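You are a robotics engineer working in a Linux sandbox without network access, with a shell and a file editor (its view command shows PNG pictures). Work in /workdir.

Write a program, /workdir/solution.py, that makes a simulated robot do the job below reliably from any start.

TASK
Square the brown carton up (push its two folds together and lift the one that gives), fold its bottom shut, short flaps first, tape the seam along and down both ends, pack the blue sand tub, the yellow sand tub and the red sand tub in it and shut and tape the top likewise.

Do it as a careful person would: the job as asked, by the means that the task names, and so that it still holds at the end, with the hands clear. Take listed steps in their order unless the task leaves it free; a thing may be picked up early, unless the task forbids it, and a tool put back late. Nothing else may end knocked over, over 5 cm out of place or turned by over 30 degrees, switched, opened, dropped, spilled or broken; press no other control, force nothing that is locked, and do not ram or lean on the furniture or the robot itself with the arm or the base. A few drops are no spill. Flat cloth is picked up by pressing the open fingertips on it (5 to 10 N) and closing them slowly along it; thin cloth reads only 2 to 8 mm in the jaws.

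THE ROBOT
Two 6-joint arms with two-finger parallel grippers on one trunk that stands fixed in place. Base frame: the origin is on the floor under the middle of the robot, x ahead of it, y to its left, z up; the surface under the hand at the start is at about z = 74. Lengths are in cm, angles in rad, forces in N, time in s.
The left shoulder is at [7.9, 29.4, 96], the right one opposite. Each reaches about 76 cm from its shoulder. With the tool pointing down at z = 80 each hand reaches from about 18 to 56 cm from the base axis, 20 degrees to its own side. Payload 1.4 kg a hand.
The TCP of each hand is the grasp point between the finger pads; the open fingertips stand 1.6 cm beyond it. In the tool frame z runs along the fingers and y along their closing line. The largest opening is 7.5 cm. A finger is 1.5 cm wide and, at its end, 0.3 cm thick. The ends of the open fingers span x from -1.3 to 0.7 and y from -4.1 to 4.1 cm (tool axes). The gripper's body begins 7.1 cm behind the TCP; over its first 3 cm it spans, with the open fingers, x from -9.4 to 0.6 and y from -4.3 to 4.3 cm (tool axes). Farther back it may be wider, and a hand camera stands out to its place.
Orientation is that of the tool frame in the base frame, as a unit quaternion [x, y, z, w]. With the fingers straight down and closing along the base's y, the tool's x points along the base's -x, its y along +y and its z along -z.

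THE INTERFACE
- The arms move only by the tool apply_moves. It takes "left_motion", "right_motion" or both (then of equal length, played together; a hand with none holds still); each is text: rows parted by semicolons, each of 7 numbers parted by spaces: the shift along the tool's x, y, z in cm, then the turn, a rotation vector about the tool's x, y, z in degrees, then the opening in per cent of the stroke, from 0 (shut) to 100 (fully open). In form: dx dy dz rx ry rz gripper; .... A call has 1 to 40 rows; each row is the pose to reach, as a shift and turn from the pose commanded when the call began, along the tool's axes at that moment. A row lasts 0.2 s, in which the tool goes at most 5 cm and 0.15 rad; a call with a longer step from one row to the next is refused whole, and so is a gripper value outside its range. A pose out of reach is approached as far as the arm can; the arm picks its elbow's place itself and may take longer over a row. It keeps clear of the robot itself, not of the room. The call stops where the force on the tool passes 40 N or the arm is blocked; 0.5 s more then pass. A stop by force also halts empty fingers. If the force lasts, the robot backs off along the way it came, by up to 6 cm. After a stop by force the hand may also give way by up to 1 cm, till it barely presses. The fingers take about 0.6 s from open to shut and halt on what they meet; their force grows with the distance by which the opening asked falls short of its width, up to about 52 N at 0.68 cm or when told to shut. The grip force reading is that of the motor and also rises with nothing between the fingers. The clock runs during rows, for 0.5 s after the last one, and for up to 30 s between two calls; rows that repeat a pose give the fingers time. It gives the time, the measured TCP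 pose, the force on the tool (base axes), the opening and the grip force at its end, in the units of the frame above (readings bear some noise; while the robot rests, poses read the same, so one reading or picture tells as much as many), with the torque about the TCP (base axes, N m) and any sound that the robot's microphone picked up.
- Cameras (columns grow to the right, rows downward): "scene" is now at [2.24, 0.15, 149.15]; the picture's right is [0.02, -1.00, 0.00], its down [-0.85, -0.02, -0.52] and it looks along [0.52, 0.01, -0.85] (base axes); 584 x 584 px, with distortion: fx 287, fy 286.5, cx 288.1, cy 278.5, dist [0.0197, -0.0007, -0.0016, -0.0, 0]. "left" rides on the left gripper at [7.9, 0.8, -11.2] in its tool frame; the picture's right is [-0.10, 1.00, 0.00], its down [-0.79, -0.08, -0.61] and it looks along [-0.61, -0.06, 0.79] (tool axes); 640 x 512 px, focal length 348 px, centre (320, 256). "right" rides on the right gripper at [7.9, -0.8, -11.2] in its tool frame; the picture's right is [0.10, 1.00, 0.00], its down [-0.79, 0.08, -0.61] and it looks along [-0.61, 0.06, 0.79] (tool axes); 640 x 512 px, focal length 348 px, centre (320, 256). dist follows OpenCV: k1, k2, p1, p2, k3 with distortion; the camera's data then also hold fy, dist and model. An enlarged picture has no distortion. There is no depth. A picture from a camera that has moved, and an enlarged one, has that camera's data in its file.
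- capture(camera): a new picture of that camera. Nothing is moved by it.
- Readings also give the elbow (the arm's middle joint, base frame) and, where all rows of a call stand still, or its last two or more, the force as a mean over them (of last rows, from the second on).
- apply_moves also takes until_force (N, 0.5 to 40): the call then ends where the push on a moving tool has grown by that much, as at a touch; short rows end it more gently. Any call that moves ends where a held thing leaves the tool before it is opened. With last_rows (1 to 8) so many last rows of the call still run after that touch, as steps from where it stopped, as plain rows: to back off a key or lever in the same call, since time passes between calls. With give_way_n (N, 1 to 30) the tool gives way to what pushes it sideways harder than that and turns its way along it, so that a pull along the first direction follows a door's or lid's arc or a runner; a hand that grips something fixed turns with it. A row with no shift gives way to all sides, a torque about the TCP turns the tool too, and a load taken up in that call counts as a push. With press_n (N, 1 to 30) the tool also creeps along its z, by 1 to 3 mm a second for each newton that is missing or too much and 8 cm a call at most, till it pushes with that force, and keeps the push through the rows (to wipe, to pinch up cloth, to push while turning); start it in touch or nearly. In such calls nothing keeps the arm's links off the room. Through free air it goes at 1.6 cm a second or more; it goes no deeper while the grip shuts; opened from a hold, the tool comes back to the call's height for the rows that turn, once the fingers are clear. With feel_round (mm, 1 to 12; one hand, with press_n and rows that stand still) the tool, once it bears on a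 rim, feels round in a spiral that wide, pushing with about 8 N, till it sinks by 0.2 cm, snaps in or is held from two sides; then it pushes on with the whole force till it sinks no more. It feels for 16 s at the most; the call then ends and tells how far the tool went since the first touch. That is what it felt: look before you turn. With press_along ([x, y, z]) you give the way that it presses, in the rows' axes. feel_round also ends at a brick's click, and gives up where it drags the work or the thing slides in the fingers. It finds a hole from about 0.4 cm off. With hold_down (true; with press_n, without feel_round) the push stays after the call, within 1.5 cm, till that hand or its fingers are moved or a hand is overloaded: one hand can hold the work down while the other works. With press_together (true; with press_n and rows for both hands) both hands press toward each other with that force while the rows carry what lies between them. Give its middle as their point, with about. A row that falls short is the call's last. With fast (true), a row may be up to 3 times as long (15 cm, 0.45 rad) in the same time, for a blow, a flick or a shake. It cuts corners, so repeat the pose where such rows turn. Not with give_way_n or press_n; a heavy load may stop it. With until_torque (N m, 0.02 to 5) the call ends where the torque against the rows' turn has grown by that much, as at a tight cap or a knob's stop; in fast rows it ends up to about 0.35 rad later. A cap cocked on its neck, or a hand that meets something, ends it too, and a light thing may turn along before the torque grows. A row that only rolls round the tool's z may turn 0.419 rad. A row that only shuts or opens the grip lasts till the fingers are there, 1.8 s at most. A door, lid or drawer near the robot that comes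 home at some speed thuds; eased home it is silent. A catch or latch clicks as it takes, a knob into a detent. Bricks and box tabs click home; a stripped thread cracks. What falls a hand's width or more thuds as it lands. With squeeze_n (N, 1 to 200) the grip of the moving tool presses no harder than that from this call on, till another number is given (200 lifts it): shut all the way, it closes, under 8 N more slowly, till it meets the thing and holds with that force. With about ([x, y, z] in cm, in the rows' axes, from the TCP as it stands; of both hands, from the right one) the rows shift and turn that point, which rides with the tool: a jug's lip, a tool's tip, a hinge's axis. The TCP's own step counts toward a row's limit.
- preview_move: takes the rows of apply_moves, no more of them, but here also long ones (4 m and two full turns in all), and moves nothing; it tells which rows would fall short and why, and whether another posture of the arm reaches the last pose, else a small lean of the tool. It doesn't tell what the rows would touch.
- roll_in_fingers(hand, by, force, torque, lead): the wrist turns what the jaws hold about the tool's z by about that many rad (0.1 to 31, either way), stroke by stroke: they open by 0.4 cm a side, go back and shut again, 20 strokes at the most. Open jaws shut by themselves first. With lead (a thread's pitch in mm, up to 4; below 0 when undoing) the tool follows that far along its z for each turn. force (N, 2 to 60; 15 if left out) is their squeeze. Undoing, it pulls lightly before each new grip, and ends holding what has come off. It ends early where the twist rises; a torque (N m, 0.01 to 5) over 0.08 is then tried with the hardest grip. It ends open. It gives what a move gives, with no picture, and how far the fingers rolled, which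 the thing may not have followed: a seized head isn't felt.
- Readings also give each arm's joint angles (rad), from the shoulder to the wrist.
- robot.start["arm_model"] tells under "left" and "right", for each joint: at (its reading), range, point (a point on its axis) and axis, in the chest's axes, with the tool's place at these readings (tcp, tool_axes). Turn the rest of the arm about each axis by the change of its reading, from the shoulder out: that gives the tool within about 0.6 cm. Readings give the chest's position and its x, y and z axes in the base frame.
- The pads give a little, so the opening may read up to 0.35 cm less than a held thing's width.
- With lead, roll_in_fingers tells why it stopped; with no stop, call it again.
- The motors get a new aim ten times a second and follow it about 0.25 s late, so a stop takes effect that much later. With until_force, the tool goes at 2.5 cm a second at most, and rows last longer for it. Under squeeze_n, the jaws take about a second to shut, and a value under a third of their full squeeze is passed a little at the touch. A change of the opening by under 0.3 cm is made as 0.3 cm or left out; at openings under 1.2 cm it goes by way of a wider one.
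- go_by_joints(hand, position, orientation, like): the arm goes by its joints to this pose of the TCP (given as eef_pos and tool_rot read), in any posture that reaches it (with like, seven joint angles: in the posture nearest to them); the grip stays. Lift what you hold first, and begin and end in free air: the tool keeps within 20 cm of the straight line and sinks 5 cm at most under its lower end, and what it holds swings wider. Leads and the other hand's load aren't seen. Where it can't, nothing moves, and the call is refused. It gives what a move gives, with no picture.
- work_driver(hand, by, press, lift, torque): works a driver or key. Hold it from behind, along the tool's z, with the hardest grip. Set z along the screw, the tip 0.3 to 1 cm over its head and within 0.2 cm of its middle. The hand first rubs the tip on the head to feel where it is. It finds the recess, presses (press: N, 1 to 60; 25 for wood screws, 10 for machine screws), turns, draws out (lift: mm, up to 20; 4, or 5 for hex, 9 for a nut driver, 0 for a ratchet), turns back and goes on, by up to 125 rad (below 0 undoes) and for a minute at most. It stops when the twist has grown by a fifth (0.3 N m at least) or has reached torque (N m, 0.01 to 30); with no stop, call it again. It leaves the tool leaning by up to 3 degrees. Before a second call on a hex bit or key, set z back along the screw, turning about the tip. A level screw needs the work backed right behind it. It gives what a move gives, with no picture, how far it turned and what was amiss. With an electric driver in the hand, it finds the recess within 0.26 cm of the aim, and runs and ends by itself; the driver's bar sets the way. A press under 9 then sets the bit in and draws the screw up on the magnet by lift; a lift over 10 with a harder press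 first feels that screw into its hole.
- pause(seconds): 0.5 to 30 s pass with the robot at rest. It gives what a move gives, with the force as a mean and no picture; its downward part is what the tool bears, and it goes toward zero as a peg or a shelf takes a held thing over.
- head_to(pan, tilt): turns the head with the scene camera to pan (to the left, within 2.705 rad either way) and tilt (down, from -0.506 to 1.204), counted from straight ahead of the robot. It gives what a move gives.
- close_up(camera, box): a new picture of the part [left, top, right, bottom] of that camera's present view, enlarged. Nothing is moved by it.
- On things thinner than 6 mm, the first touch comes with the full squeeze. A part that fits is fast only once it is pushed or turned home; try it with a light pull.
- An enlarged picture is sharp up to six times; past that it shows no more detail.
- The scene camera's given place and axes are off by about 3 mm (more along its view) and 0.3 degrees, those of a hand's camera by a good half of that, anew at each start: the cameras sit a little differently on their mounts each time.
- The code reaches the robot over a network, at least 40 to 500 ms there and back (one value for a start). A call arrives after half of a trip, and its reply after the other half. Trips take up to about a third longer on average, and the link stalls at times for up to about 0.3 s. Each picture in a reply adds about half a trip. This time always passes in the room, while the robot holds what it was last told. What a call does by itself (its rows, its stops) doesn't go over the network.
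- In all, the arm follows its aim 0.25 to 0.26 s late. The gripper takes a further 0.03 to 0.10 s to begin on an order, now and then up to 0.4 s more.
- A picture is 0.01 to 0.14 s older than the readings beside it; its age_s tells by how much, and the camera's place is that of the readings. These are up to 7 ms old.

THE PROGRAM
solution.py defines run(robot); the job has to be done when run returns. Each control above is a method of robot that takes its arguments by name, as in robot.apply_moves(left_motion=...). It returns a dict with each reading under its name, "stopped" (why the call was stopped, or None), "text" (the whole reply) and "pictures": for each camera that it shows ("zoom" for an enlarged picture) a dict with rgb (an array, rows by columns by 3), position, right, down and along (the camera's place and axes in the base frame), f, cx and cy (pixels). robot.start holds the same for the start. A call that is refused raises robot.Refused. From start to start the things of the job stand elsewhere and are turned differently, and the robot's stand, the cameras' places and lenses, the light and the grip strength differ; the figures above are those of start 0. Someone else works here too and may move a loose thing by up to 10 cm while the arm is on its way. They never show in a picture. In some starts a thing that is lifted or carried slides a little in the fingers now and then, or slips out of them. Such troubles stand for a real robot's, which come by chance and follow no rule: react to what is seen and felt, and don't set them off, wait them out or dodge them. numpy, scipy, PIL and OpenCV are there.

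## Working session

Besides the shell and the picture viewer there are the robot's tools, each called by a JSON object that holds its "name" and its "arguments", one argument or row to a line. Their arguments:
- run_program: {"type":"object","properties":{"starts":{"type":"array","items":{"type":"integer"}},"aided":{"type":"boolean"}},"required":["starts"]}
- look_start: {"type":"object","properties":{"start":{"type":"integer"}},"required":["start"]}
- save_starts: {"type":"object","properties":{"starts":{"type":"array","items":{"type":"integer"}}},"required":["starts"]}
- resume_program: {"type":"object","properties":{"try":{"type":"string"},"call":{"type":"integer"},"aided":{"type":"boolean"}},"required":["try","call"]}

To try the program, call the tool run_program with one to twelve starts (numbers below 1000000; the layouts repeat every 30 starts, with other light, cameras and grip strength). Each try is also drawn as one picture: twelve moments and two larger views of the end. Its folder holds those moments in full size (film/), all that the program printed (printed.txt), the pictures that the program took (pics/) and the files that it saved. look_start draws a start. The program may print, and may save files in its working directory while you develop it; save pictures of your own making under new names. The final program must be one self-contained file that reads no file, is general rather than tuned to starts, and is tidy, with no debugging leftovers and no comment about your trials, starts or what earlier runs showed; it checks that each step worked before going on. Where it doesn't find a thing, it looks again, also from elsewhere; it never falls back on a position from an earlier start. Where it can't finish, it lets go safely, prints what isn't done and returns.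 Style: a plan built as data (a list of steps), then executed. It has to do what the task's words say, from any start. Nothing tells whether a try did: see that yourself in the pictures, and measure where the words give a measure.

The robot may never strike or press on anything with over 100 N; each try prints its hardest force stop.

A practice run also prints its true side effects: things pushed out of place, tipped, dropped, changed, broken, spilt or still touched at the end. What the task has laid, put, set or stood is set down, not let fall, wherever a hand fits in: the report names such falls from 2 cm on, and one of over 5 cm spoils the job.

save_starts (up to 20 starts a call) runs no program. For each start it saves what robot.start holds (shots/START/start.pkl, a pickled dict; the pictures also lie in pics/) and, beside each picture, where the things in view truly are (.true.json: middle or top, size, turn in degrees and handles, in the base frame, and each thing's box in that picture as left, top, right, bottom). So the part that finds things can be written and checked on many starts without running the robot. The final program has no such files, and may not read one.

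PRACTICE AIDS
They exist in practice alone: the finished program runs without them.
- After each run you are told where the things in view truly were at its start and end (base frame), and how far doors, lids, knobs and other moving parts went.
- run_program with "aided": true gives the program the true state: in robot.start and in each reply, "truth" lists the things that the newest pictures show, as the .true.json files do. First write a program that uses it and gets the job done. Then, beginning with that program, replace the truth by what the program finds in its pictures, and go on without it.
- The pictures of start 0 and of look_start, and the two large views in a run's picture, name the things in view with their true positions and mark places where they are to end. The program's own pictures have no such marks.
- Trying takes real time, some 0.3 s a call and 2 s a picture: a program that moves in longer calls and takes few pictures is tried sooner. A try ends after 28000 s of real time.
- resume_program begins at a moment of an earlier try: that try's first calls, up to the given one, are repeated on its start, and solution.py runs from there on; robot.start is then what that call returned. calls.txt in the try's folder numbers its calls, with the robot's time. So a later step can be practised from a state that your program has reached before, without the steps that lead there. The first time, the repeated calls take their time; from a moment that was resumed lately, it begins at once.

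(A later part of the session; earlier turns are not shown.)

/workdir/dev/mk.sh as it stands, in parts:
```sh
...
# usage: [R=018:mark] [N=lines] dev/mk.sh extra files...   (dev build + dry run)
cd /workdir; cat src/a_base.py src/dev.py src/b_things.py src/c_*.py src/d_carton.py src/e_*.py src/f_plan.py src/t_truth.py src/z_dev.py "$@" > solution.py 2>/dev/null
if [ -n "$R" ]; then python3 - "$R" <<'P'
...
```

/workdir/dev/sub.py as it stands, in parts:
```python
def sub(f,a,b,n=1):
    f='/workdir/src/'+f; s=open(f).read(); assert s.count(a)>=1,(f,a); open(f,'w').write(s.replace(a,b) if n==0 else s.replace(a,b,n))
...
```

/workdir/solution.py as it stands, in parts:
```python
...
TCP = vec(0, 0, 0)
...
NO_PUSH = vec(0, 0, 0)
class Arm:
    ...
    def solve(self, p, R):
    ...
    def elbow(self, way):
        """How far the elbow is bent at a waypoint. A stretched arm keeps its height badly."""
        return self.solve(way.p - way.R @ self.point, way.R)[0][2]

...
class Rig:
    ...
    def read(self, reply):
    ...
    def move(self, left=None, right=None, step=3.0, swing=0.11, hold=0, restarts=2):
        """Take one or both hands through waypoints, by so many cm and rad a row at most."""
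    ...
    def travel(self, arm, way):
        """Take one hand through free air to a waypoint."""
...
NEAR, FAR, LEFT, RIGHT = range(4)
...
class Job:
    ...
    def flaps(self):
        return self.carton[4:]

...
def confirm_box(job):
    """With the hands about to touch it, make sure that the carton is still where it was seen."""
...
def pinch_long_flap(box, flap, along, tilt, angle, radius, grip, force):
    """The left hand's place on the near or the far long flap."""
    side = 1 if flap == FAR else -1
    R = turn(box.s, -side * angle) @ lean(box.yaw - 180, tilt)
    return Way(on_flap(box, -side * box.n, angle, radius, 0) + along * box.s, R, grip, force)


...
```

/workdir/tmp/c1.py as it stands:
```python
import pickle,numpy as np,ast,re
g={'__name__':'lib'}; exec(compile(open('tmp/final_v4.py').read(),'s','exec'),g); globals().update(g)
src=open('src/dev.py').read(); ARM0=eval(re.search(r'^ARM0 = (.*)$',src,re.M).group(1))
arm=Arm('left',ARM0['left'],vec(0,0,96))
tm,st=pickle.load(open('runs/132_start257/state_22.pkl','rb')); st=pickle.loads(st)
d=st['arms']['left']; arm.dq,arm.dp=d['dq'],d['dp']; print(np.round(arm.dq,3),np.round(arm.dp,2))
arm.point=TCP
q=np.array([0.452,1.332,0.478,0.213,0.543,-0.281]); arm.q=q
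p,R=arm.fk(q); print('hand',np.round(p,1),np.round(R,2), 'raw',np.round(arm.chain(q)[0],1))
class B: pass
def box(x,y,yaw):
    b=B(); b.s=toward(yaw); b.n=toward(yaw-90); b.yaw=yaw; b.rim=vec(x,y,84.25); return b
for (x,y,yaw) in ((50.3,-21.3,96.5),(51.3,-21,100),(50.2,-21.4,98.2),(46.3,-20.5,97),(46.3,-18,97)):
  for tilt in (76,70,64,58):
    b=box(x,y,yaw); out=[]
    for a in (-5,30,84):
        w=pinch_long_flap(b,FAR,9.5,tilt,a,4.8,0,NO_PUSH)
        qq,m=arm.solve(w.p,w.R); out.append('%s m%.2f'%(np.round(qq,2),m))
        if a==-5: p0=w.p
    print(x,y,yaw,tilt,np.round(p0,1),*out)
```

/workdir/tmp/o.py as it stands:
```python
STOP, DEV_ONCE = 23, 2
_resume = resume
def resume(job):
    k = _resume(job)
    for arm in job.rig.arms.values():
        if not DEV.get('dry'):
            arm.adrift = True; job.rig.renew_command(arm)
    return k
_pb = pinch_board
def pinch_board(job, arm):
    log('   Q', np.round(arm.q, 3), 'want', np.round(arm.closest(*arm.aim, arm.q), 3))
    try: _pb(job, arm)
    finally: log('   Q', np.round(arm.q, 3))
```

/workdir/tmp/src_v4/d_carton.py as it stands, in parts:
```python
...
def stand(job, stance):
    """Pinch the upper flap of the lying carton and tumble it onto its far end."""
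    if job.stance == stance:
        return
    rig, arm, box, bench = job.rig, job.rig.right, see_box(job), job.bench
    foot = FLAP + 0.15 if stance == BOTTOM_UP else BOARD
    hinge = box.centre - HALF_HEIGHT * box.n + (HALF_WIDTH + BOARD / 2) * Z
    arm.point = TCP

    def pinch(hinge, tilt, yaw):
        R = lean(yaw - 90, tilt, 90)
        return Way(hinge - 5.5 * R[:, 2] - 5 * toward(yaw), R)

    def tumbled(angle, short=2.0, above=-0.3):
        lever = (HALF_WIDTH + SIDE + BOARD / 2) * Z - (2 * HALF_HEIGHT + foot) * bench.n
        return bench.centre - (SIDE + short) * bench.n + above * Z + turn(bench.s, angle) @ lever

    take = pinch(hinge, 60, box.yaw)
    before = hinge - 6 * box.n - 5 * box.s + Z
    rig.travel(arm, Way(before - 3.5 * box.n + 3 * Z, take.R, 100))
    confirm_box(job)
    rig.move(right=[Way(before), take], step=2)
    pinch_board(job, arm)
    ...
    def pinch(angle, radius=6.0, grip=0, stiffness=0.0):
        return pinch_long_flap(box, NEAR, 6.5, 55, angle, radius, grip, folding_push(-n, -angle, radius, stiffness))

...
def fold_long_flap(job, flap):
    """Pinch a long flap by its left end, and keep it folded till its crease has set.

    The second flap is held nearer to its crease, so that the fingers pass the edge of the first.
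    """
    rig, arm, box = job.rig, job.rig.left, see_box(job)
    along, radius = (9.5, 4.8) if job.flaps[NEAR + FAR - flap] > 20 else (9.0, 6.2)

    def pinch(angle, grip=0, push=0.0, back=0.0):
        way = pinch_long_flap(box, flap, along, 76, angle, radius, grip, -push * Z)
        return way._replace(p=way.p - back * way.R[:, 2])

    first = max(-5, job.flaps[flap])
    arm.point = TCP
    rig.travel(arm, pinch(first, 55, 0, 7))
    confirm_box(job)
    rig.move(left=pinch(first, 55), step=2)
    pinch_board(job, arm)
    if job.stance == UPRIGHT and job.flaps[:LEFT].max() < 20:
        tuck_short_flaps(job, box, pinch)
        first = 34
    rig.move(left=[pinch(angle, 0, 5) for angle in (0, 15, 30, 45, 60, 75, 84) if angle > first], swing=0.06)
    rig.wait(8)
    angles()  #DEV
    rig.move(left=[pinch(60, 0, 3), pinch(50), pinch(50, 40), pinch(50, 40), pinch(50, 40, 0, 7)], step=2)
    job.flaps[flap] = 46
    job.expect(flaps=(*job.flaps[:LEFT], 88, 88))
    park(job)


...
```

```bash
cd /workdir && cat > tmp/c2.py <<'E'
exec(open('tmp/c1.py').read().split("for (x,y,yaw) in")[0])
for (x,y,yaw) in ((50.3,-21.3,96.5),(51.3,-21,100),(50.2,-21.4,98.2),(46.3,-20.5,97)):
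  for tilt in (76,82,88):
    b=box(x,y,yaw); out=[]
    for a in (-5,0,5,10,15,30,60,84):
        w=pinch_long_flap(b,FAR,9.5,tilt,a,4.8,0,NO_PUSH)
        qq,m=arm.solve(w.p,w.R); out.append('%d:%.2f/%.2f'%(a,qq[2],m))
    print(x,y,yaw,tilt,*out)
E
./py tmp/c2.py; grep -n "bench" solution.py | head -20; for d in runs/129* runs/130* runs/131*; do grep -h "carton" $d/*.txt 2>/dev/null | head -0; done; grep -h "BOX upright" runs/132*/log.txt runs/111*/log.txt | awk '{print $3,$4,$5,$7,$8}' | grep -E " 4[0-9]\.0 -?[0-9]\.0$" | head -40
```

```text
[-0.007  0.02   0.007 -0.129  0.041  0.003] [-3.59  0.03  1.26]
hand [ 58.1 -11.2  92.3] [[-0.04  0.99  0.11]
 [ 0.19  0.11 -0.98]
 [-0.98 -0.02 -0.19]] raw [ 59.7 -11.2  91. ]
50.3 -21.3 96.5 76 -5:0.48/0.18 0:0.70/0.40 5:0.85/0.55 10:0.97/0.60 15:1.07/0.63 30:1.31/0.71 60:1.56/0.77 84:1.56/0.49
50.3 -21.3 96.5 82 -5:0.72/0.42 0:0.84/0.50 5:0.95/0.52 10:1.03/0.54 15:1.11/0.56 30:1.30/0.62 60:1.51/0.71 84:1.51/0.50
50.3 -21.3 96.5 88 -5:0.81/0.47 0:0.90/0.48 5:0.98/0.49 10:1.05/0.50 15:1.12/0.51 30:1.28/0.54 60:1.45/0.59 84:1.45/0.52
51.3 -21 100 76 -5:0.68/0.38 0:0.83/0.53 5:0.95/0.62 10:1.05/0.65 15:1.14/0.68 30:1.35/0.77 60:1.58/0.75 84:1.58/0.48
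51.3 -21 100 82 -5:0.84/0.53 0:0.94/0.56 5:1.03/0.58 10:1.11/0.60 15:1.18/0.62 30:1.35/0.68 60:1.54/0.69 84:1.54/0.49
51.3 -21 100 88 -5:0.91/0.52 0:0.99/0.53 5:1.06/0.55 10:1.12/0.56 15:1.18/0.57 30:1.32/0.60 60:1.48/0.62 84:1.48/0.50
50.2 -21.4 98.2 76 -5:0.68/0.38 0:0.83/0.53 5:0.95/0.60 10:1.05/0.63 15:1.14/0.66 30:1.36/0.75 60:1.59/0.74 84:1.59/0.47
50.2 -21.4 98.2 82 -5:0.84/0.51 0:0.94/0.54 5:1.03/0.56 10:1.11/0.58 15:1.18/0.60 30:1.36/0.66 60:1.55/0.68 84:1.55/0.48
50.2 -21.4 98.2 88 -5:0.91/0.50 0:0.99/0.51 5:1.06/0.52 10:1.13/0.54 15:1.19/0.55 30:1.33/0.58 60:1.49/0.62 84:1.49/0.50
46.3 -20.5 97 76 -5:1.09/0.54 0:1.18/0.57 5:1.26/0.60 10:1.33/0.63 15:1.40/0.66 30:1.58/0.75 60:1.79/0.63 84:1.78/0.35
46.3 -20.5 97 82 -5:1.18/0.51 0:1.25/0.53 5:1.32/0.55 10:1.38/0.57 15:1.44/0.59 30:1.58/0.66 60:1.75/0.56 84:1.74/0.35
46.3 -20.5 97 88 -5:1.23/0.49 0:1.29/0.51 5:1.34/0.52 10:1.39/0.53 15:1.44/0.54 30:1.56/0.58 60:1.69/0.49 84:1.69/0.37
900:        self.flat = self.bench = self.taping = None
1166:    job.bench = Box(free_spot(job, max(x, 51.1 + y / 4), y, yaw, END, SIDE + 1.5), yaw)
1341:    rig, arm, box, bench = job.rig, job.rig.right, see_box(job), job.bench
1351:        lever = (HALF_WIDTH + SIDE + BOARD / 2) * Z - (2 * HALF_HEIGHT + foot) * bench.n
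1352:        return bench.centre - (SIDE + short) * bench.n + above * Z + turn(bench.s, angle) @ lever
1360:    rig.move(right=[pinch(hinge + 6 * Z, 60, box.yaw), pinch(tumbled(55, 2, 3), 20, bench.yaw)], step=2)
1361:    rig.move(right=[pinch(tumbled(a), tilt, bench.yaw) for a, tilt in ((55, 20), (65, 20), (75, 20), (83, 22), (90, 25))]
1362:             + [pinch(tumbled(90, 0, 0), 25, bench.yaw)], step=1.5)
1365:    job.expect(stance, bench)
1595:    goal = vec(max(51, job.bench.centre[0] + 1), job.bench.centre[1], TABLE)
2188:    Step('turn the carton back', swivel, is_turned, ('bench',)),
(50.2 -21.4 98.2 44.0 -8.0
(50.2 -21.4 98.2 44.0 -8.0
(44.8 -24.4 91.2 44.0 -8.0
(44.8 -24.4 91.2 44.0 -8.0
(51.3 -21.0 100.0 44.0 -8.0
(51.3 -21.0 100.0 44.0 -8.0
(45.6 -24.7 93.4 44.0 -4.0
(45.6 -24.7 93.4 44.0 -4.0
(45.9 -20.9 91.4 44.0 -4.0
(45.9 -20.9 91.2 44.0 -4.0
(46.8 -20.4 94.6 44.0 -8.0
(46.9 -20.3 94.6 44.0 -8.0
(51.1 -20.6 98.4 44.0 -8.0
(51.1 -20.7 98.4 44.0 -8.0
(45.5 -20.7 93.5 44.0 -8.0
(45.5 -20.6 93.5 44.0 -8.0
(50.4 -17.8 97.7 44.0 -8.0
(50.4 -17.9 97.6 44.0 -8.0
(50.1 -20.8 99.3 44.0 -8.0
(50.1 -20.8 99.3 44.0 -8.0
(46.1 -20.9 94.3 44.0 -4.0
(46.1 -20.9 94.4 44.0 -4.0
(47.6 -20.9 95.6 44.0 -8.0
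(47.6 -20.9 95.6 44.0 -8.0
(46.0 -23.0 93.6 44.0 -8.0
(46.0 -23.0 93.4 44.0 -8.0
(46.4 -20.5 94.1 40.0 -8.0
(46.4 -20.5 94.0 40.0 -8.0
(47.0 -15.4 94.7 44.0 -8.0
(47.0 -15.3 94.7 44.0 -8.0
```

```bash
cd /workdir && cat > tmp/e.py <<'E'
from sub import *
sub('d_carton.py', """    The second flap is held nearer to its crease, so that the fingers pass the edge of the first.
    \"\"\"
""", """    The second flap is held nearer to its crease, so that the fingers pass the edge of the first.
    Where the arm would be stretched, the hand waits a little way along the fold and its wider jaws fetch the flap.
    \"\"\"
""")
sub('d_carton.py', """    first = max(-5, job.flaps[flap])
    arm.point = TCP
    rig.travel(arm, pinch(first, 55, 0, 7))
    confirm_box(job)
    rig.move(left=pinch(first, 55), step=2)
""", """    arm.point = TCP
    first, jaws = max(-5, job.flaps[flap]), 55
    if arm.elbow(pinch(first)) < 0.9:
        first, jaws = first + 13, 75
    rig.travel(arm, pinch(first, jaws, 0, 7))
    confirm_box(job)
    rig.move(left=pinch(first, jaws), step=2)
""")
E
PYTHONPATH=dev ./py tmp/e.py; diff -r src tmp/src_v4; R=132_start257:22 dev/mk.sh tmp/o.py
for f in runs/132*/log.txt runs/111*/log.txt; do echo $f $(grep -h "BOX upright" $f | awk '{print $3,$4,$5,$7,$8}' | grep -E " 4[0-9]\.0 -?[0-9]\.0$" | head -1); done
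```

```text
diff -r src/d_carton.py tmp/src_v4/d_carton.py
285d284
<     Where the arm would be stretched, the hand waits a little way along the fold and its wider jaws fetch the flap.
293a293
>     first = max(-5, job.flaps[flap])
295,298c295
<     first, jaws = max(-5, job.flaps[flap]), 55
<     if arm.elbow(pinch(first)) < 0.9:
<         first, jaws = first + 13, 75
<     rig.travel(arm, pinch(first, jaws, 0, 7))
---
>     rig.travel(arm, pinch(first, 55, 0, 7))
300c297
<     rig.move(left=pinch(first, jaws), step=2)
---
>     rig.move(left=pinch(first, 55), step=2)
resume try 132_start257 call 504
   margin 0.41 
DRY OK arms gap 37.1 time 31 cpu 0.2
runs/132_start227/log.txt (50.2 -21.4 98.2 44.0 -8.0
runs/132_start254/log.txt (44.8 -24.4 91.2 44.0 -8.0
runs/132_start257/log.txt (51.3 -21.0 100.0 44.0 -8.0
runs/111_start74/log.txt (45.6 -24.7 93.4 44.0 -4.0
runs/111_start75/log.txt (45.9 -20.9 91.4 44.0 -4.0
runs/111_start76/log.txt (46.8 -20.4 94.6 44.0 -8.0
runs/111_start77/log.txt (51.1 -20.6 98.4 44.0 -8.0
runs/111_start78/log.txt (45.5 -20.7 93.5 44.0 -8.0
runs/111_start79/log.txt (50.4 -17.8 97.7 44.0 -8.0
runs/111_start80/log.txt (50.1 -20.8 99.3 44.0 -8.0
runs/111_start81/log.txt (46.1 -20.9 94.3 44.0 -4.0
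runs/111_start82/log.txt (47.6 -20.9 95.6 44.0 -8.0
runs/111_start83/log.txt (46.0 -23.0 93.6 44.0 -8.0
runs/111_start84/log.txt (46.4 -20.5 94.1 40.0 -8.0
runs/111_start85/log.txt (47.0 -15.4 94.7 44.0 -8.0
```

{"name": "resume_program", "arguments": {
  "try": "131_start257",
  "call": 501,
  "aided": true
}}

```text
start 257: the program ran to its end; ended at 1181 s after 16 calls; force stops 0; side effects: none; picture: runs/135_start257/film.png
truly, at the start (base frame, cm): blue sand tub middle [49.8, 7.0, 76.5], turned -88.0 degrees; brown carton inside top [49.9, -22.3, 81.8], turned -105.0 degrees; yellow sand tub middle [55.7, -0.9, 76.5], turned -51.0 degrees; red sand tub middle [58.8, 8.5, 76.5], turned -81.0 degrees; brown carton front bottom flap middle [45.7, -21.2, 74.2], turned to 0.0 degrees (shut 90.0, open 0.0); brown carton left bottom flap middle [47.0, -17.9, 74.8], turned to 0.0 degrees (shut 90.0, open 0.0); brown carton back bottom flap middle [41.7, -35.6, 75.1], turned to 0.0 degrees (shut 90.0, open 0.0); folded yellow t-shirt middle [56.8, 30.8, 77.1], turned -89.0 degrees; brown carton left wall middle [55.2, -20.1, 74.8], turned to 2.0 degrees (shut 90.0, open 0.0); folded yellow t-shirt middle [57.9, 30.1, 75.0], turned -91.0 degrees; brown carton back wall middle [50.3, -38.0, 75.1], turned to 178.0 degrees (shut 90.0, open 0.0); brown carton left top flap middle [63.3, -22.3, 74.8], turned to 0.0 degrees (shut 90.0, open 0.0); brown carton front top flap middle [62.8, -25.8, 74.2], turned to 0.0 degrees (shut 90.0, open 0.0)
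truly, at the end (base frame, cm): brown carton middle [58.6, -20.9, 79.3], turned -86.0 degrees; brown carton back top flap middle [45.9, -22.2, 87.0], turned to 45.2 degrees (shut 90.0, open 0.0); red tape gun middle [52.1, -50.9, 76.9], turned 51.0 degrees; brown carton right top flap middle [51.4, -29.0, 84.1], turned to 87.5 degrees (shut 90.0, open 0.0); brown carton back wall middle [43.3, -22.4, 79.2], turned to 91.2 degrees (shut 90.0, open 0.0); brown carton right wall middle [51.8, -32.8, 79.3], turned to 88.8 degrees (shut 90.0, open 0.0); folded yellow t-shirt middle [56.8, 30.8, 77.1], turned -89.0 degrees; folded yellow t-shirt middle [57.9, 30.1, 75.0], turned -91.0 degrees
truly, parts that move: brown carton front bottom flap turns from 90 (shut) to 0 (open) degrees: 0 at the start, 0 to 0 on the way, 0 at the end; brown carton left bottom flap turns from 90 (shut) to 0 (open) degrees: 0 at the start, 0 to 0 on the way, 0 at the end; brown carton back bottom flap turns from 90 (shut) to 0 (open) degrees: 0 at the start, 0 to 89.9 on the way, 89.9 at the end; brown carton left wall turns from 90 (shut) to 0 (open) degrees: 2 at the start, 2 to 88.9 on the way, 88.8 at the end; brown carton back wall turns from 90 (shut) to 0 (open) degrees: 178 at the start, 91.2 to 178 on the way, 91.2 at the end; brown carton left top flap turns from 90 (shut) to 0 (open) degrees: 0 at the start, 0 to 89.2 on the way, 87.6 at the end; brown carton front top flap turns from 90 (shut) to 0 (open) degrees: 0 at the start, -8.1 to 79.1 on the way, 45.4 at the end; brown carton back top flap turns from 90 (shut) to 0 (open) degrees: 45.4 at the start, 45.2 to 45.4 on the way, 45.2 at the end
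```

```bash
cd /workdir && cat runs/135_start257/log.txt
```

```text
   RENEW left (0.1 -0.0 0.0) 
   RENEW right (0.0 0.1 0.0) 
== 23 fold the far top flap
   BOX upright (50.4 -21.2 96.0 90.3 44.0 -8.0 88.0 88.0) misfit 0.03 err (0.1 0.1 0.1) yaw -0.2 skew 88
   ANG Btf=45 Bw=92 rtf=88 rw=88 [57.9, -20.3, 79.2] -84.0 90
t1151 l (55.4 -4.3 90.9) e(0.1 0.1 0.2) w5.6 
   OFF 0.24
   CONFIRM (0.0 -0.1 0.0 0.1) misfit 0.04 gain 0.00
t1153 l (56.4 -11.1 89.2) e(-0.1 0.1 0.2) w5.6 
   Q [ 0.479  1.153  0.911  0.009  0.612 -0.474] want [ 0.48   1.167  0.89   0.021  0.612 -0.475]
t1155 l (56.4 -11.1 89.2) e(0.1 0.1 0.5) w0.3 
   Q [ 0.479  1.155  0.904  0.004  0.613 -0.468]
t1161 l (52.3 -11.5 85.0) e(-0.3 -0.2 0.5) F(0.0 0.0 -5.0)lag 6.7*0.50 w0.3 
   ANG Bbf=90 Btf=45 Bw=91 ftf=79 ltf=89 lw=89 rtf=89 rw=89 [58.5, -20.9, 79.3] -86.0 90
t1174 l (51.4 -4.8 88.6) e(-0.1 -0.1 -0.3) w3.0 
t1180 l (22.0 42.0 97.0) e(0.2 -0.1 0.0) w3.0 
   OFF 0.19
   BOX upright (50.9 -21.7 95.1 89.4 44.0 48.0 88.0 88.0) misfit 0.06 err (-0.0 -0.1 0.1) yaw 0.6 skew 89
   ANG Bbf=90 Btf=45 Bw=91 ftf=45 ltf=88 lw=89 rtf=88 rw=89 [58.6, -20.9, 79.3] -86.0 90
MARK 23 1179.9
```

```bash
cd /workdir && dev/final.sh tmp/final_v5.py && cp tmp/final_v5.py solution.py && cp -r src tmp/src_v5 && diff tmp/final_v4.py solution.py; md5sum solution.py
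```

```text
2271 tmp/final_v5.py
unused top: []
unused methods: []
unused attrs: ['__doc__']
undefined: []
longest 137 over 140: 0
1482a1483
>     Where the arm would be stretched, the hand waits a little way along the fold and its wider jaws fetch the flap.
1491d1491
<     first = max(-5, job.flaps[flap])
1493c1493,1496
<     rig.travel(arm, pinch(first, 55, 0, 7))
---
>     first, jaws = max(-5, job.flaps[flap]), 55
>     if arm.elbow(pinch(first)) < 0.9:
>         first, jaws = first + 13, 75
>     rig.travel(arm, pinch(first, jaws, 0, 7))
1495c1498
<     rig.move(left=pinch(first, 55), step=2)
---
>     rig.move(left=pinch(first, jaws), step=2)
e77902776230df485e9171ec61aecd1b  solution.py
```

{"name": "run_program", "arguments": {
  "starts": [317,347,377,259,289,260,290,284,263,231,232,234]
}}

```text
start 317: the program ran to its end; ended at 1281 s after 633 calls; force stops 0; side effects: none; picture: runs/136_start317/film.png
truly, at the start (base frame, cm): blue sand tub middle [49.8, 7.0, 76.5], turned -88.0 degrees; brown carton inside top [49.9, -22.3, 81.8], turned -105.0 degrees; yellow sand tub middle [55.7, -0.9, 76.5], turned -51.0 degrees; red sand tub middle [58.8, 8.5, 76.5], turned -81.0 degrees; brown carton left bottom flap middle [47.0, -17.9, 74.8], turned to 0.0 degrees (shut 90.0, open 0.0); brown carton front bottom flap middle [45.7, -21.2, 74.2], turned to 0.0 degrees (shut 90.0, open 0.0); brown carton back bottom flap middle [41.7, -35.6, 75.1], turned to 0.0 degrees (shut 90.0, open 0.0); brown carton left wall middle [55.2, -20.1, 74.8], turned to 2.0 degrees (shut 90.0, open 0.0); brown carton back wall middle [50.3, -38.0, 75.1], turned to 178.0 degrees (shut 90.0, open 0.0); brown carton left top flap middle [63.3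, -22.3, 74.8], turned to 0.0 degrees (shut 90.0, open 0.0); brown carton front top flap middle [62.8, -25.8, 74.2], turned to 0.0 degrees (shut 90.0, open 0.0); order tray middle [55.2, 4.0, 74.6], turned -69.0 degrees; folded yellow t-shirt middle [56.8, 30.8, 77.1], turned -89.0 degrees; brown carton back top flap middle [58.9, -40.3, 75.1], turned to 0.0 degrees (shut 90.0, open 0.0); folded yellow t-shirt middle [57.9, 30.1, 75.0], turned -91.0 degrees
truly, at the end (base frame, cm): brown carton middle [56.2, -19.4, 79.2], turned -49.0 degrees; red sand tub middle [54.2, -30.1, 76.8], turned -160.0 degrees; brown carton back wall middle [44.6, -29.5, 79.2], turned to 90.2 degrees (shut 90.0, open 0.0); brown carton back top flap middle [47.5, -27.0, 84.3], turned to 90.2 degrees (shut 90.0, open 0.0); folded yellow t-shirt middle [56.8, 30.8, 77.1], turned -89.0 degrees; brown carton left top flap middle [45.6, -18.9, 83.9], turned to 89.9 degrees (shut 90.0, open 0.0); brown carton right top flap middle [55.2, -30.0, 83.9], turned to 89.9 degrees (shut 90.0, open 0.0); folded yellow t-shirt middle [57.9, 30.1, 75.0], turned -91.0 degrees; brown carton back bottom flap middle [47.5, -27.0, 74.2], turned to 90.0 degrees (shut 90.0, open 0.0)
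truly, parts that move: brown carton left bottom flap turns from 90 (shut) to 0 (open) degrees: 0 at the start, 0 to 141.6 on the way, 89.7 at the end; brown carton front bottom flap turns from 90 (shut) to 0 (open) degrees: 0 at the start, -34.8 to 90.3 on the way, 90 at the end; brown carton back bottom flap turns from 90 (shut) to 0 (open) degrees: 0 at the start, -19.5 to 90.3 on the way, 90 at the end; brown carton left wall turns from 90 (shut) to 0 (open) degrees: 2 at the start, 2 to 135 on the way, 89.8 at the end; brown carton back wall turns from 90 (shut) to 0 (open) degrees: 178 at the start, 45 to 178 on the way, 90.2 at the end; brown carton left top flap turns from 90 (shut) to 0 (open) degrees: 0 at the start, 0 to 124.7 on the way, 89.9 at the end; brown carton front top flap turns from 90 (shut) to 0 (open) degrees: 0 at the start, -22.5 to 90.3 on the way, 90.3 at the end; brown carton back top flap turns from 90 (shut) to 0 (open) degrees: 0 at the start, -34.3 to 90.3 on the way, 90.2 at the end
The carton is packed and taped.

start 347: the program ran to its end; ended at 1516 s after 620 calls; force stops 0; side effects: none; picture: runs/136_start347/film.png
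truly, at the start (base frame, cm): brown carton middle [54.2, -23.5, 74.2], turned -105.0 degrees; blue sand tub middle [49.8, 7.0, 76.5], turned -88.0 degrees; brown carton inside top [49.9, -22.3, 81.8], turned -105.0 degrees; yellow sand tub middle [55.7, -0.9, 76.5], turned -51.0 degrees; red sand tub middle [58.8, 8.5, 76.5], turned -81.0 degrees; order tray middle [55.2, 4.0, 74.6], turned -69.0 degrees; brown carton front bottom flap middle [45.7, -21.2, 74.2], turned to 0.0 degrees (shut 90.0, open 0.0); brown carton left bottom flap middle [47.0, -17.9, 74.8], turned to 0.0 degrees (shut 90.0, open 0.0); brown carton back bottom flap middle [41.7, -35.6, 75.1], turned to 0.0 degrees (shut 90.0, open 0.0); folded yellow t-shirt middle [56.8, 30.8, 77.1], turned -89.0 degrees; brown carton left wall middle [55.2, -20.1, 74.8], turned to 2.0 degrees (shut 90.0, open 0.0); folded yellow t-shirt middle [57.9, 30.1, 75.0], turned -91.0 degrees; brown carton back wall middle [50.3, -38.0, 75.1], turned to 178.0 degrees (shut 90.0, open 0.0); brown carton left top flap middle [63.3, -22.3, 74.8], turned to 0.0 degrees (shut 90.0, open 0.0)
truly, at the end (base frame, cm): brown carton middle [56.6, -19.6, 79.2], turned -48.0 degrees; red sand tub middle [55.0, -30.1, 76.8], turned -159.0 degrees; brown carton back wall middle [45.3, -30.0, 79.2], turned to 90.3 degrees (shut 90.0, open 0.0); brown carton back top flap middle [48.1, -27.4, 84.3], turned to 90.2 degrees (shut 90.0, open 0.0); folded yellow t-shirt middle [56.8, 30.8, 77.1], turned -89.0 degrees; brown carton left top flap middle [46.0, -19.4, 83.9], turned to 89.9 degrees (shut 90.0, open 0.0); brown carton right top flap middle [55.9, -30.3, 83.9], turned to 89.9 degrees (shut 90.0, open 0.0); folded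 yellow t-shirt middle [57.9, 30.1, 75.0], turned -91.0 degrees; brown carton back bottom flap middle [48.1, -27.4, 74.2], turned to 90.0 degrees (shut 90.0, open 0.0); brown carton left wall middle [43.4, -16.5, 79.2], turned to 89.7 degrees (shut 90.0, open 0.0)
truly, parts that move: brown carton front bottom flap turns from 90 (shut) to 0 (open) degrees: 0 at the start, -34.8 to 90 on the way, 90 at the end; brown carton left bottom flap turns from 90 (shut) to 0 (open) degrees: 0 at the start, 0 to 138.9 on the way, 89.7 at the end; brown carton back bottom flap turns from 90 (shut) to 0 (open) degrees: 0 at the start, -18.4 to 90.3 on the way, 90 at the end; brown carton left wall turns from 90 (shut) to 0 (open) degrees: 2 at the start, 2 to 135 on the way, 89.7 at the end; brown carton back wall turns from 90 (shut) to 0 (open) degrees: 178 at the start, 45 to 178 on the way, 90.3 at the end; brown carton left top flap turns from 90 (shut) to 0 (open) degrees: 0 at the start, 0 to 129.5 on the way, 89.9 at the end; brown carton right bottom flap turns from 90 (shut) to 0 (open) degrees: -0 at the start, -0 to 148.2 on the way, 89.7 at the end; brown carton front top flap turns from 90 (shut) to 0 (open) degrees: 0 at the start, -22.8 to 90.3 on the way, 90.2 at the end
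The carton is packed and taped.

start 377: the program ran to its end; ended at 1276 s after 633 calls; force stops 0; side effects: none; picture: runs/136_start377/film.png
truly, at the start (base frame, cm): blue sand tub middle [49.8, 7.0, 76.5], turned -88.0 degrees; brown carton inside top [49.9, -22.3, 81.8], turned -105.0 degrees; yellow sand tub middle [55.7, -0.9, 76.5], turned -51.0 degrees; red sand tub middle [58.8, 8.5, 76.5], turned -81.0 degrees; brown carton front bottom flap middle [45.7, -21.2, 74.2], turned to 0.0 degrees (shut 90.0, open 0.0); brown carton left bottom flap middle [47.0, -17.9, 74.8], turned to 0.0 degrees (shut 90.0, open 0.0); brown carton back bottom flap middle [41.7, -35.6, 75.1], turned to 0.0 degrees (shut 90.0, open 0.0); brown carton left wall middle [55.2, -20.1, 74.8], turned to 2.0 degrees (shut 90.0, open 0.0); brown carton back wall middle [50.3, -38.0, 75.1], turned to 178.0 degrees (shut 90.0, open 0.0); brown carton left top flap middle [63.3, -22.3, 74.8], turned to 0.0 degrees (shut 90.0, open 0.0); brown carton front top flap middle [62.8, -25.8, 74.2], turned to 0.0 degrees (shut 90.0, open 0.0); folded yellow t-shirt middle [56.8, 30.8, 77.1], turned -89.0 degrees; order tray middle [55.2, 4.0, 74.6], turned -69.0 degrees; brown carton back top flap middle [58.9, -40.3, 75.1], turned to 0.0 degrees (shut 90.0, open 0.0); folded yellow t-shirt middle [57.9, 30.1, 75.0], turned -91.0 degrees
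truly, at the end (base frame, cm): brown carton middle [56.2, -19.5, 79.2], turned -50.0 degrees; red sand tub middle [54.0, -30.2, 76.8], turned -155.0 degrees; brown carton back wall middle [44.6, -29.6, 79.2], turned to 91.2 degrees (shut 90.0, open 0.0); brown carton back top flap middle [47.5, -27.1, 84.3], turned to 90.2 degrees (shut 90.0, open 0.0); folded yellow t-shirt middle [56.8, 30.8, 77.1], turned -89.0 degrees; brown carton right top flap middle [55.0, -30.3, 83.9], turned to 89.9 degrees (shut 90.0, open 0.0); brown carton left top flap middle [45.7, -18.8, 83.9], turned to 89.9 degrees (shut 90.0, open 0.0); brown carton back bottom flap middle [47.5, -27.1, 74.2], turned to 90.0 degrees (shut 90.0, open 0.0); folded yellow t-shirt middle [57.9, 30.1, 75.0], turned -91.0 degrees
truly, parts that move: brown carton front bottom flap turns from 90 (shut) to 0 (open) degrees: 0 at the start, -34.4 to 90.3 on the way, 89.9 at the end; brown carton left bottom flap turns from 90 (shut) to 0 (open) degrees: 0 at the start, 0 to 139.3 on the way, 89.7 at the end; brown carton back bottom flap turns from 90 (shut) to 0 (open) degrees: 0 at the start, -19.8 to 90.3 on the way, 90 at the end; brown carton left wall turns from 90 (shut) to 0 (open) degrees: 2 at the start, 2 to 135 on the way, 88.8 at the end; brown carton back wall turns from 90 (shut) to 0 (open) degrees: 178 at the start, 45 to 178 on the way, 91.2 at the end; brown carton left top flap turns from 90 (shut) to 0 (open) degrees: 0 at the start, 0 to 126.7 on the way, 89.9 at the end; brown carton front top flap turns from 90 (shut) to 0 (open) degrees: 0 at the start, -24.8 to 90.3 on the way, 90.3 at the end; brown carton back top flap turns from 90 (shut) to 0 (open) degrees: 0 at the start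, -33.9 to 90.3 on the way, 90.2 at the end
The carton is packed and taped.

start 259: the program ran to its end; ended at 1487 s after 669 calls; force stops 0; side effects: none; picture: runs/136_start259/film.png
truly, at the start (base frame, cm): brown carton middle [51.3, -14.9, 74.2], turned -86.0 degrees; blue sand tub middle [54.3, 18.6, 76.5], turned -120.0 degrees; brown carton inside top [46.9, -15.2, 81.8], turned -86.0 degrees; yellow sand tub middle [55.2, 8.8, 76.5], turned -82.0 degrees; red sand tub middle [62.8, 15.2, 76.5], turned -113.0 degrees; brown carton left bottom flap middle [42.6, -12.0, 74.8], turned to 0.0 degrees (shut 90.0, open 0.0); brown carton front bottom flap middle [42.4, -15.5, 74.2], turned to 0.0 degrees (shut 90.0, open 0.0); brown carton left wall middle [51.1, -11.4, 74.8], turned to 2.0 degrees (shut 90.0, open 0.0); brown carton back bottom flap middle [43.5, -30.5, 75.1], turned to 0.0 degrees (shut 90.0, open 0.0); folded yellow t-shirt middle [56.8, 40.8, 77.1], turned -89.0 degrees; brown carton right bottom flap middle [44.1, -33.9, 74.4], turned to -0.0 degrees (shut 90.0, open 0.0); brown carton back wall middle [52.3, -29.8, 75.1], turned to 178.0 degrees (shut 90.0, open 0.0); folded yellow t-shirt middle [57.9, 40.1, 75.0], turned -91.0 degrees; brown carton left top flap middle [59.5, -10.8, 74.8], turned to 0.0 degrees (shut 90.0, open 0.0); brown carton front top flap middle [60.2, -14.3, 74.2], turned to 0.0 degrees (shut 90.0, open 0.0); brown carton back top flap middle [61.2, -29.2, 75.1], turned to 0.0 degrees (shut 90.0, open 0.0)
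truly, at the end (base frame, cm): brown carton middle [56.4, -14.1, 79.2], turned -49.0 degrees; red sand tub middle [54.6, -24.9, 76.8], turned -151.0 degrees; folded yellow t-shirt middle [56.8, 40.8, 77.1], turned -89.0 degrees; brown carton back wall middle [45.0, -24.5, 79.2], turned to 91.1 degrees (shut 90.0, open 0.0); brown carton back top flap middle [47.9, -22.0, 84.3], turned to 90.2 degrees (shut 90.0, open 0.0); folded yellow t-shirt middle [57.9, 40.1, 75.0], turned -91.0 degrees
truly, parts that move: brown carton left bottom flap turns from 90 (shut) to 0 (open) degrees: 0 at the start, 0 to 146.3 on the way, 89.7 at the end; brown carton front bottom flap turns from 90 (shut) to 0 (open) degrees: 0 at the start, -34.7 to 90.3 on the way, 90 at the end; brown carton left wall turns from 90 (shut) to 0 (open) degrees: 2 at the start, 2 to 135 on the way, 88.9 at the end; brown carton back bottom flap turns from 90 (shut) to 0 (open) degrees: 0 at the start, -18.9 to 90.3 on the way, 90 at the end; brown carton right bottom flap turns from 90 (shut) to 0 (open) degrees: -0 at the start, -0 to 149.7 on the way, 89.7 at the end; brown carton back wall turns from 90 (shut) to 0 (open) degrees: 178 at the start, 45 to 178 on the way, 91.1 at the end; brown carton left top flap turns from 90 (shut) to 0 (open) degrees: 0 at the start, 0 to 124.5 on the way, 89.9 at the end; brown carton front top flap turns from 90 (shut) to 0 (open) degrees: 0 at the start, -19.1 to 90.3 on the way, 90.3 at the end
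Trouble with "tape the top": a move was stopped: stopped in row 7 (right hand): the held thing left the tool; the commanded pose is now the measured one.
The carton is packed and taped.

start 289: the program ran to its end; ended at 1434 s after 616 calls; force stops 0; side effects: none; picture: runs/136_start289/film.png
truly, at the start (base frame, cm): brown carton middle [51.3, -14.9, 74.2], turned -86.0 degrees; blue sand tub middle [54.3, 18.6, 76.5], turned -120.0 degrees; brown carton inside top [46.9, -15.2, 81.8], turned -86.0 degrees; yellow sand tub middle [55.2, 8.8, 76.5], turned -82.0 degrees; red sand tub middle [62.8, 15.2, 76.5], turned -113.0 degrees; brown carton left bottom flap middle [42.6, -12.0, 74.8], turned to 0.0 degrees (shut 90.0, open 0.0); brown carton front bottom flap middle [42.4, -15.5, 74.2], turned to 0.0 degrees (shut 90.0, open 0.0); order tray middle [57.3, 13.2, 74.6], turned -101.0 degrees; brown carton back bottom flap middle [43.5, -30.5, 75.1], turned to 0.0 degrees (shut 90.0, open 0.0); brown carton left wall middle [51.1, -11.4, 74.8], turned to 2.0 degrees (shut 90.0, open 0.0); brown carton back wall middle [52.3, -29.8, 75.1], turned to 178.0 degrees (shut 90.0, open 0.0); folded yellow t-shirt middle [56.8, 40.8, 77.1], turned -89.0 degrees; folded yellow t-shirt middle [57.9, 40.1, 75.0], turned -91.0 degrees; brown carton left top flap middle [59.5, -10.8, 74.8], turned to 0.0 degrees (shut 90.0, open 0.0); brown carton front top flap middle [60.2, -14.3, 74.2], turned to 0.0 degrees (shut 90.0, open 0.0); brown carton back top flap middle [61.2, -29.2, 75.1], turned to 0.0 degrees (shut 90.0, open 0.0)
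truly, at the end (base frame, cm): brown carton middle [56.0, -13.8, 79.2], turned -49.0 degrees; red sand tub middle [54.2, -24.2, 76.8], turned -151.0 degrees; folded yellow t-shirt middle [56.8, 40.8, 77.1], turned -89.0 degrees; brown carton back wall middle [44.5, -24.0, 79.2], turned to 91.0 degrees (shut 90.0, open 0.0); folded yellow t-shirt middle [57.9, 40.1, 75.0], turned -91.0 degrees; brown carton back top flap middle [47.4, -21.5, 84.3], turned to 90.1 degrees (shut 90.0, open 0.0)
truly, parts that move: brown carton left bottom flap turns from 90 (shut) to 0 (open) degrees: 0 at the start, 0 to 145.3 on the way, 89.7 at the end; brown carton front bottom flap turns from 90 (shut) to 0 (open) degrees: 0 at the start, -35.1 to 90.3 on the way, 89.9 at the end; brown carton back bottom flap turns from 90 (shut) to 0 (open) degrees: 0 at the start, -18.6 to 90.3 on the way, 90 at the end; brown carton left wall turns from 90 (shut) to 0 (open) degrees: 2 at the start, 2 to 135 on the way, 89 at the end; brown carton back wall turns from 90 (shut) to 0 (open) degrees: 178 at the start, 45 to 178 on the way, 91 at the end; brown carton left top flap turns from 90 (shut) to 0 (open) degrees: 0 at the start, 0 to 122.3 on the way, 89.9 at the end; brown carton front top flap turns from 90 (shut) to 0 (open) degrees: 0 at the start, -22.2 to 90.3 on the way, 90.2 at the end; brown carton back top flap turns from 90 (shut) to 0 (open) degrees: 0 at the start, -34.4 to 90.3 on the way, 90.1 at the end
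The carton is packed and taped.

start 260: the program ran to its end; ended at 1302 s after 618 calls; force stops 0; side effects: none; picture: runs/136_start260/film.png
truly, at the start (base frame, cm): brown carton middle [52.1, -20.2, 74.2], turned -73.0 degrees; blue sand tub middle [49.9, 13.5, 76.5], turned -109.0 degrees; brown carton inside top [47.9, -21.5, 81.8], turned -73.0 degrees; yellow sand tub middle [52.6, 4.1, 76.5], turned -72.0 degrees; red sand tub middle [58.8, 11.7, 76.5], turned -103.0 degrees; brown carton left bottom flap middle [43.0, -19.4, 74.8], turned to 0.0 degrees (shut 90.0, open 0.0); brown carton front bottom flap middle [43.7, -22.8, 74.2], turned to 0.0 degrees (shut 90.0, open 0.0); order tray middle [53.8, 8.7, 74.6], turned -91.0 degrees; brown carton left wall middle [51.1, -16.8, 74.8], turned to 2.0 degrees (shut 90.0, open 0.0); brown carton back bottom flap middle [48.1, -37.2, 75.1], turned to 0.0 degrees (shut 90.0, open 0.0); brown carton left top flap middle [59.2, -14.3, 74.8], turned to 0.0 degrees (shut 90.0, open 0.0); brown carton front top flap middle [60.6, -17.6, 74.2], turned to 0.0 degrees (shut 90.0, open 0.0); folded yellow t-shirt middle [56.8, 35.8, 77.1], turned -89.0 degrees; brown carton back wall middle [56.6, -34.5, 75.1], turned to 178.0 degrees (shut 90.0, open 0.0); folded yellow t-shirt middle [57.9, 35.1, 75.0], turned -91.0 degrees
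truly, at the end (base frame, cm): brown carton middle [56.5, -16.9, 79.2], turned -51.0 degrees; red sand tub middle [54.3, -27.6, 76.8], turned 174.0 degrees; brown carton back wall middle [44.7, -26.8, 79.2], turned to 91.2 degrees (shut 90.0, open 0.0); brown carton back top flap middle [47.7, -24.4, 84.3], turned to 90.2 degrees (shut 90.0, open 0.0); folded yellow t-shirt middle [56.8, 35.8, 77.1], turned -89.0 degrees; folded yellow t-shirt middle [57.9, 35.1, 75.0], turned -91.0 degrees; brown carton right top flap middle [55.2, -27.6, 83.9], turned to 89.9 degrees (shut 90.0, open 0.0); brown carton back bottom flap middle [47.7, -24.4, 74.2], turned to 90.0 degrees (shut 90.0, open 0.0)
truly, parts that move: brown carton left bottom flap turns from 90 (shut) to 0 (open) degrees: 0 at the start, 0 to 142 on the way, 89.7 at the end; brown carton front bottom flap turns from 90 (shut) to 0 (open) degrees: 0 at the start, -35.2 to 90.3 on the way, 89.9 at the end; brown carton left wall turns from 90 (shut) to 0 (open) degrees: 2 at the start, 2 to 135 on the way, 88.8 at the end; brown carton back bottom flap turns from 90 (shut) to 0 (open) degrees: 0 at the start, -21 to 90.3 on the way, 90 at the end; brown carton left top flap turns from 90 (shut) to 0 (open) degrees: 0 at the start, 0 to 130 on the way, 89.9 at the end; brown carton front top flap turns from 90 (shut) to 0 (open) degrees: 0 at the start, -21.6 to 90.3 on the way, 90.2 at the end; brown carton back wall turns from 90 (shut) to 0 (open) degrees: 178 at the start, 45 to 178 on the way, 91.2 at the end; brown carton back top flap turns from 90 (shut) to 0 (open) degrees: 0 at the start, -34.5 to 90.3 on the way, 90.2 at the end
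The carton is packed and taped.

start 290: the program ran to its end; ended at 1304 s after 618 calls; force stops 0; side effects: none; picture: runs/136_start290/film.png
truly, at the start (base frame, cm): brown carton middle [52.1, -20.2, 74.2], turned -73.0 degrees; blue sand tub middle [49.9, 13.5, 76.5], turned -109.0 degrees; brown carton inside top [47.9, -21.5, 81.8], turned -73.0 degrees; yellow sand tub middle [52.6, 4.1, 76.5], turned -72.0 degrees; red sand tub middle [58.8, 11.7, 76.5], turned -103.0 degrees; brown carton left bottom flap middle [43.0, -19.4, 74.8], turned to 0.0 degrees (shut 90.0, open 0.0); brown carton front bottom flap middle [43.7, -22.8, 74.2], turned to 0.0 degrees (shut 90.0, open 0.0); brown carton left wall middle [51.1, -16.8, 74.8], turned to 2.0 degrees (shut 90.0, open 0.0); brown carton back bottom flap middle [48.1, -37.2, 75.1], turned to 0.0 degrees (shut 90.0, open 0.0); brown carton left top flap middle [59.2, -14.3, 74.8], turned to 0.0 degrees (shut 90.0, open 0.0); brown carton back wall middle [56.6, -34.5, 75.1], turned to 178.0 degrees (shut 90.0, open 0.0); brown carton front top flap middle [60.6, -17.6, 74.2], turned to 0.0 degrees (shut 90.0, open 0.0); folded yellow t-shirt middle [56.8, 35.8, 77.1], turned -89.0 degrees; brown carton back top flap middle [65.1, -31.9, 75.1], turned to 0.0 degrees (shut 90.0, open 0.0); folded yellow t-shirt middle [57.9, 35.1, 75.0], turned -91.0 degrees; order tray middle [53.8, 8.7, 74.6], turned -91.0 degrees
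truly, at the end (base frame, cm): brown carton middle [56.4, -16.0, 79.2], turned -50.0 degrees; red sand tub middle [54.3, -26.7, 76.8], turned 173.0 degrees; brown carton back wall middle [44.8, -26.1, 79.2], turned to 91.2 degrees (shut 90.0, open 0.0); brown carton back top flap middle [47.7, -23.6, 84.3], turned to 90.2 degrees (shut 90.0, open 0.0); folded yellow t-shirt middle [56.8, 35.8, 77.1], turned -89.0 degrees; folded yellow t-shirt middle [57.9, 35.1, 75.0], turned -91.0 degrees; brown carton right top flap middle [55.2, -26.7, 83.9], turned to 89.9 degrees (shut 90.0, open 0.0); brown carton back bottom flap middle [47.7, -23.6, 74.2], turned to 90.0 degrees (shut 90.0, open 0.0)
truly, parts that move: brown carton left bottom flap turns from 90 (shut) to 0 (open) degrees: 0 at the start, 0 to 143.2 on the way, 89.7 at the end; brown carton front bottom flap turns from 90 (shut) to 0 (open) degrees: 0 at the start, -35.2 to 90.3 on the way, 89.9 at the end; brown carton left wall turns from 90 (shut) to 0 (open) degrees: 2 at the start, 2 to 135 on the way, 88.8 at the end; brown carton back bottom flap turns from 90 (shut) to 0 (open) degrees: 0 at the start, -18.6 to 90.3 on the way, 90 at the end; brown carton left top flap turns from 90 (shut) to 0 (open) degrees: 0 at the start, 0 to 127.5 on the way, 89.9 at the end; brown carton back wall turns from 90 (shut) to 0 (open) degrees: 178 at the start, 45 to 178 on the way, 91.2 at the end; brown carton front top flap turns from 90 (shut) to 0 (open) degrees: 0 at the start, -20.8 to 90.3 on the way, 90.2 at the end; brown carton back top flap turns from 90 (shut) to 0 (open) degrees: 0 at the start, -34.2 to 90.3 on the way, 90.2 at the end
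The carton is packed and taped.

start 284: the program ran to its end; ended at 1329 s after 620 calls; force stops 0; side effects: none; picture: runs/136_start284/film.png
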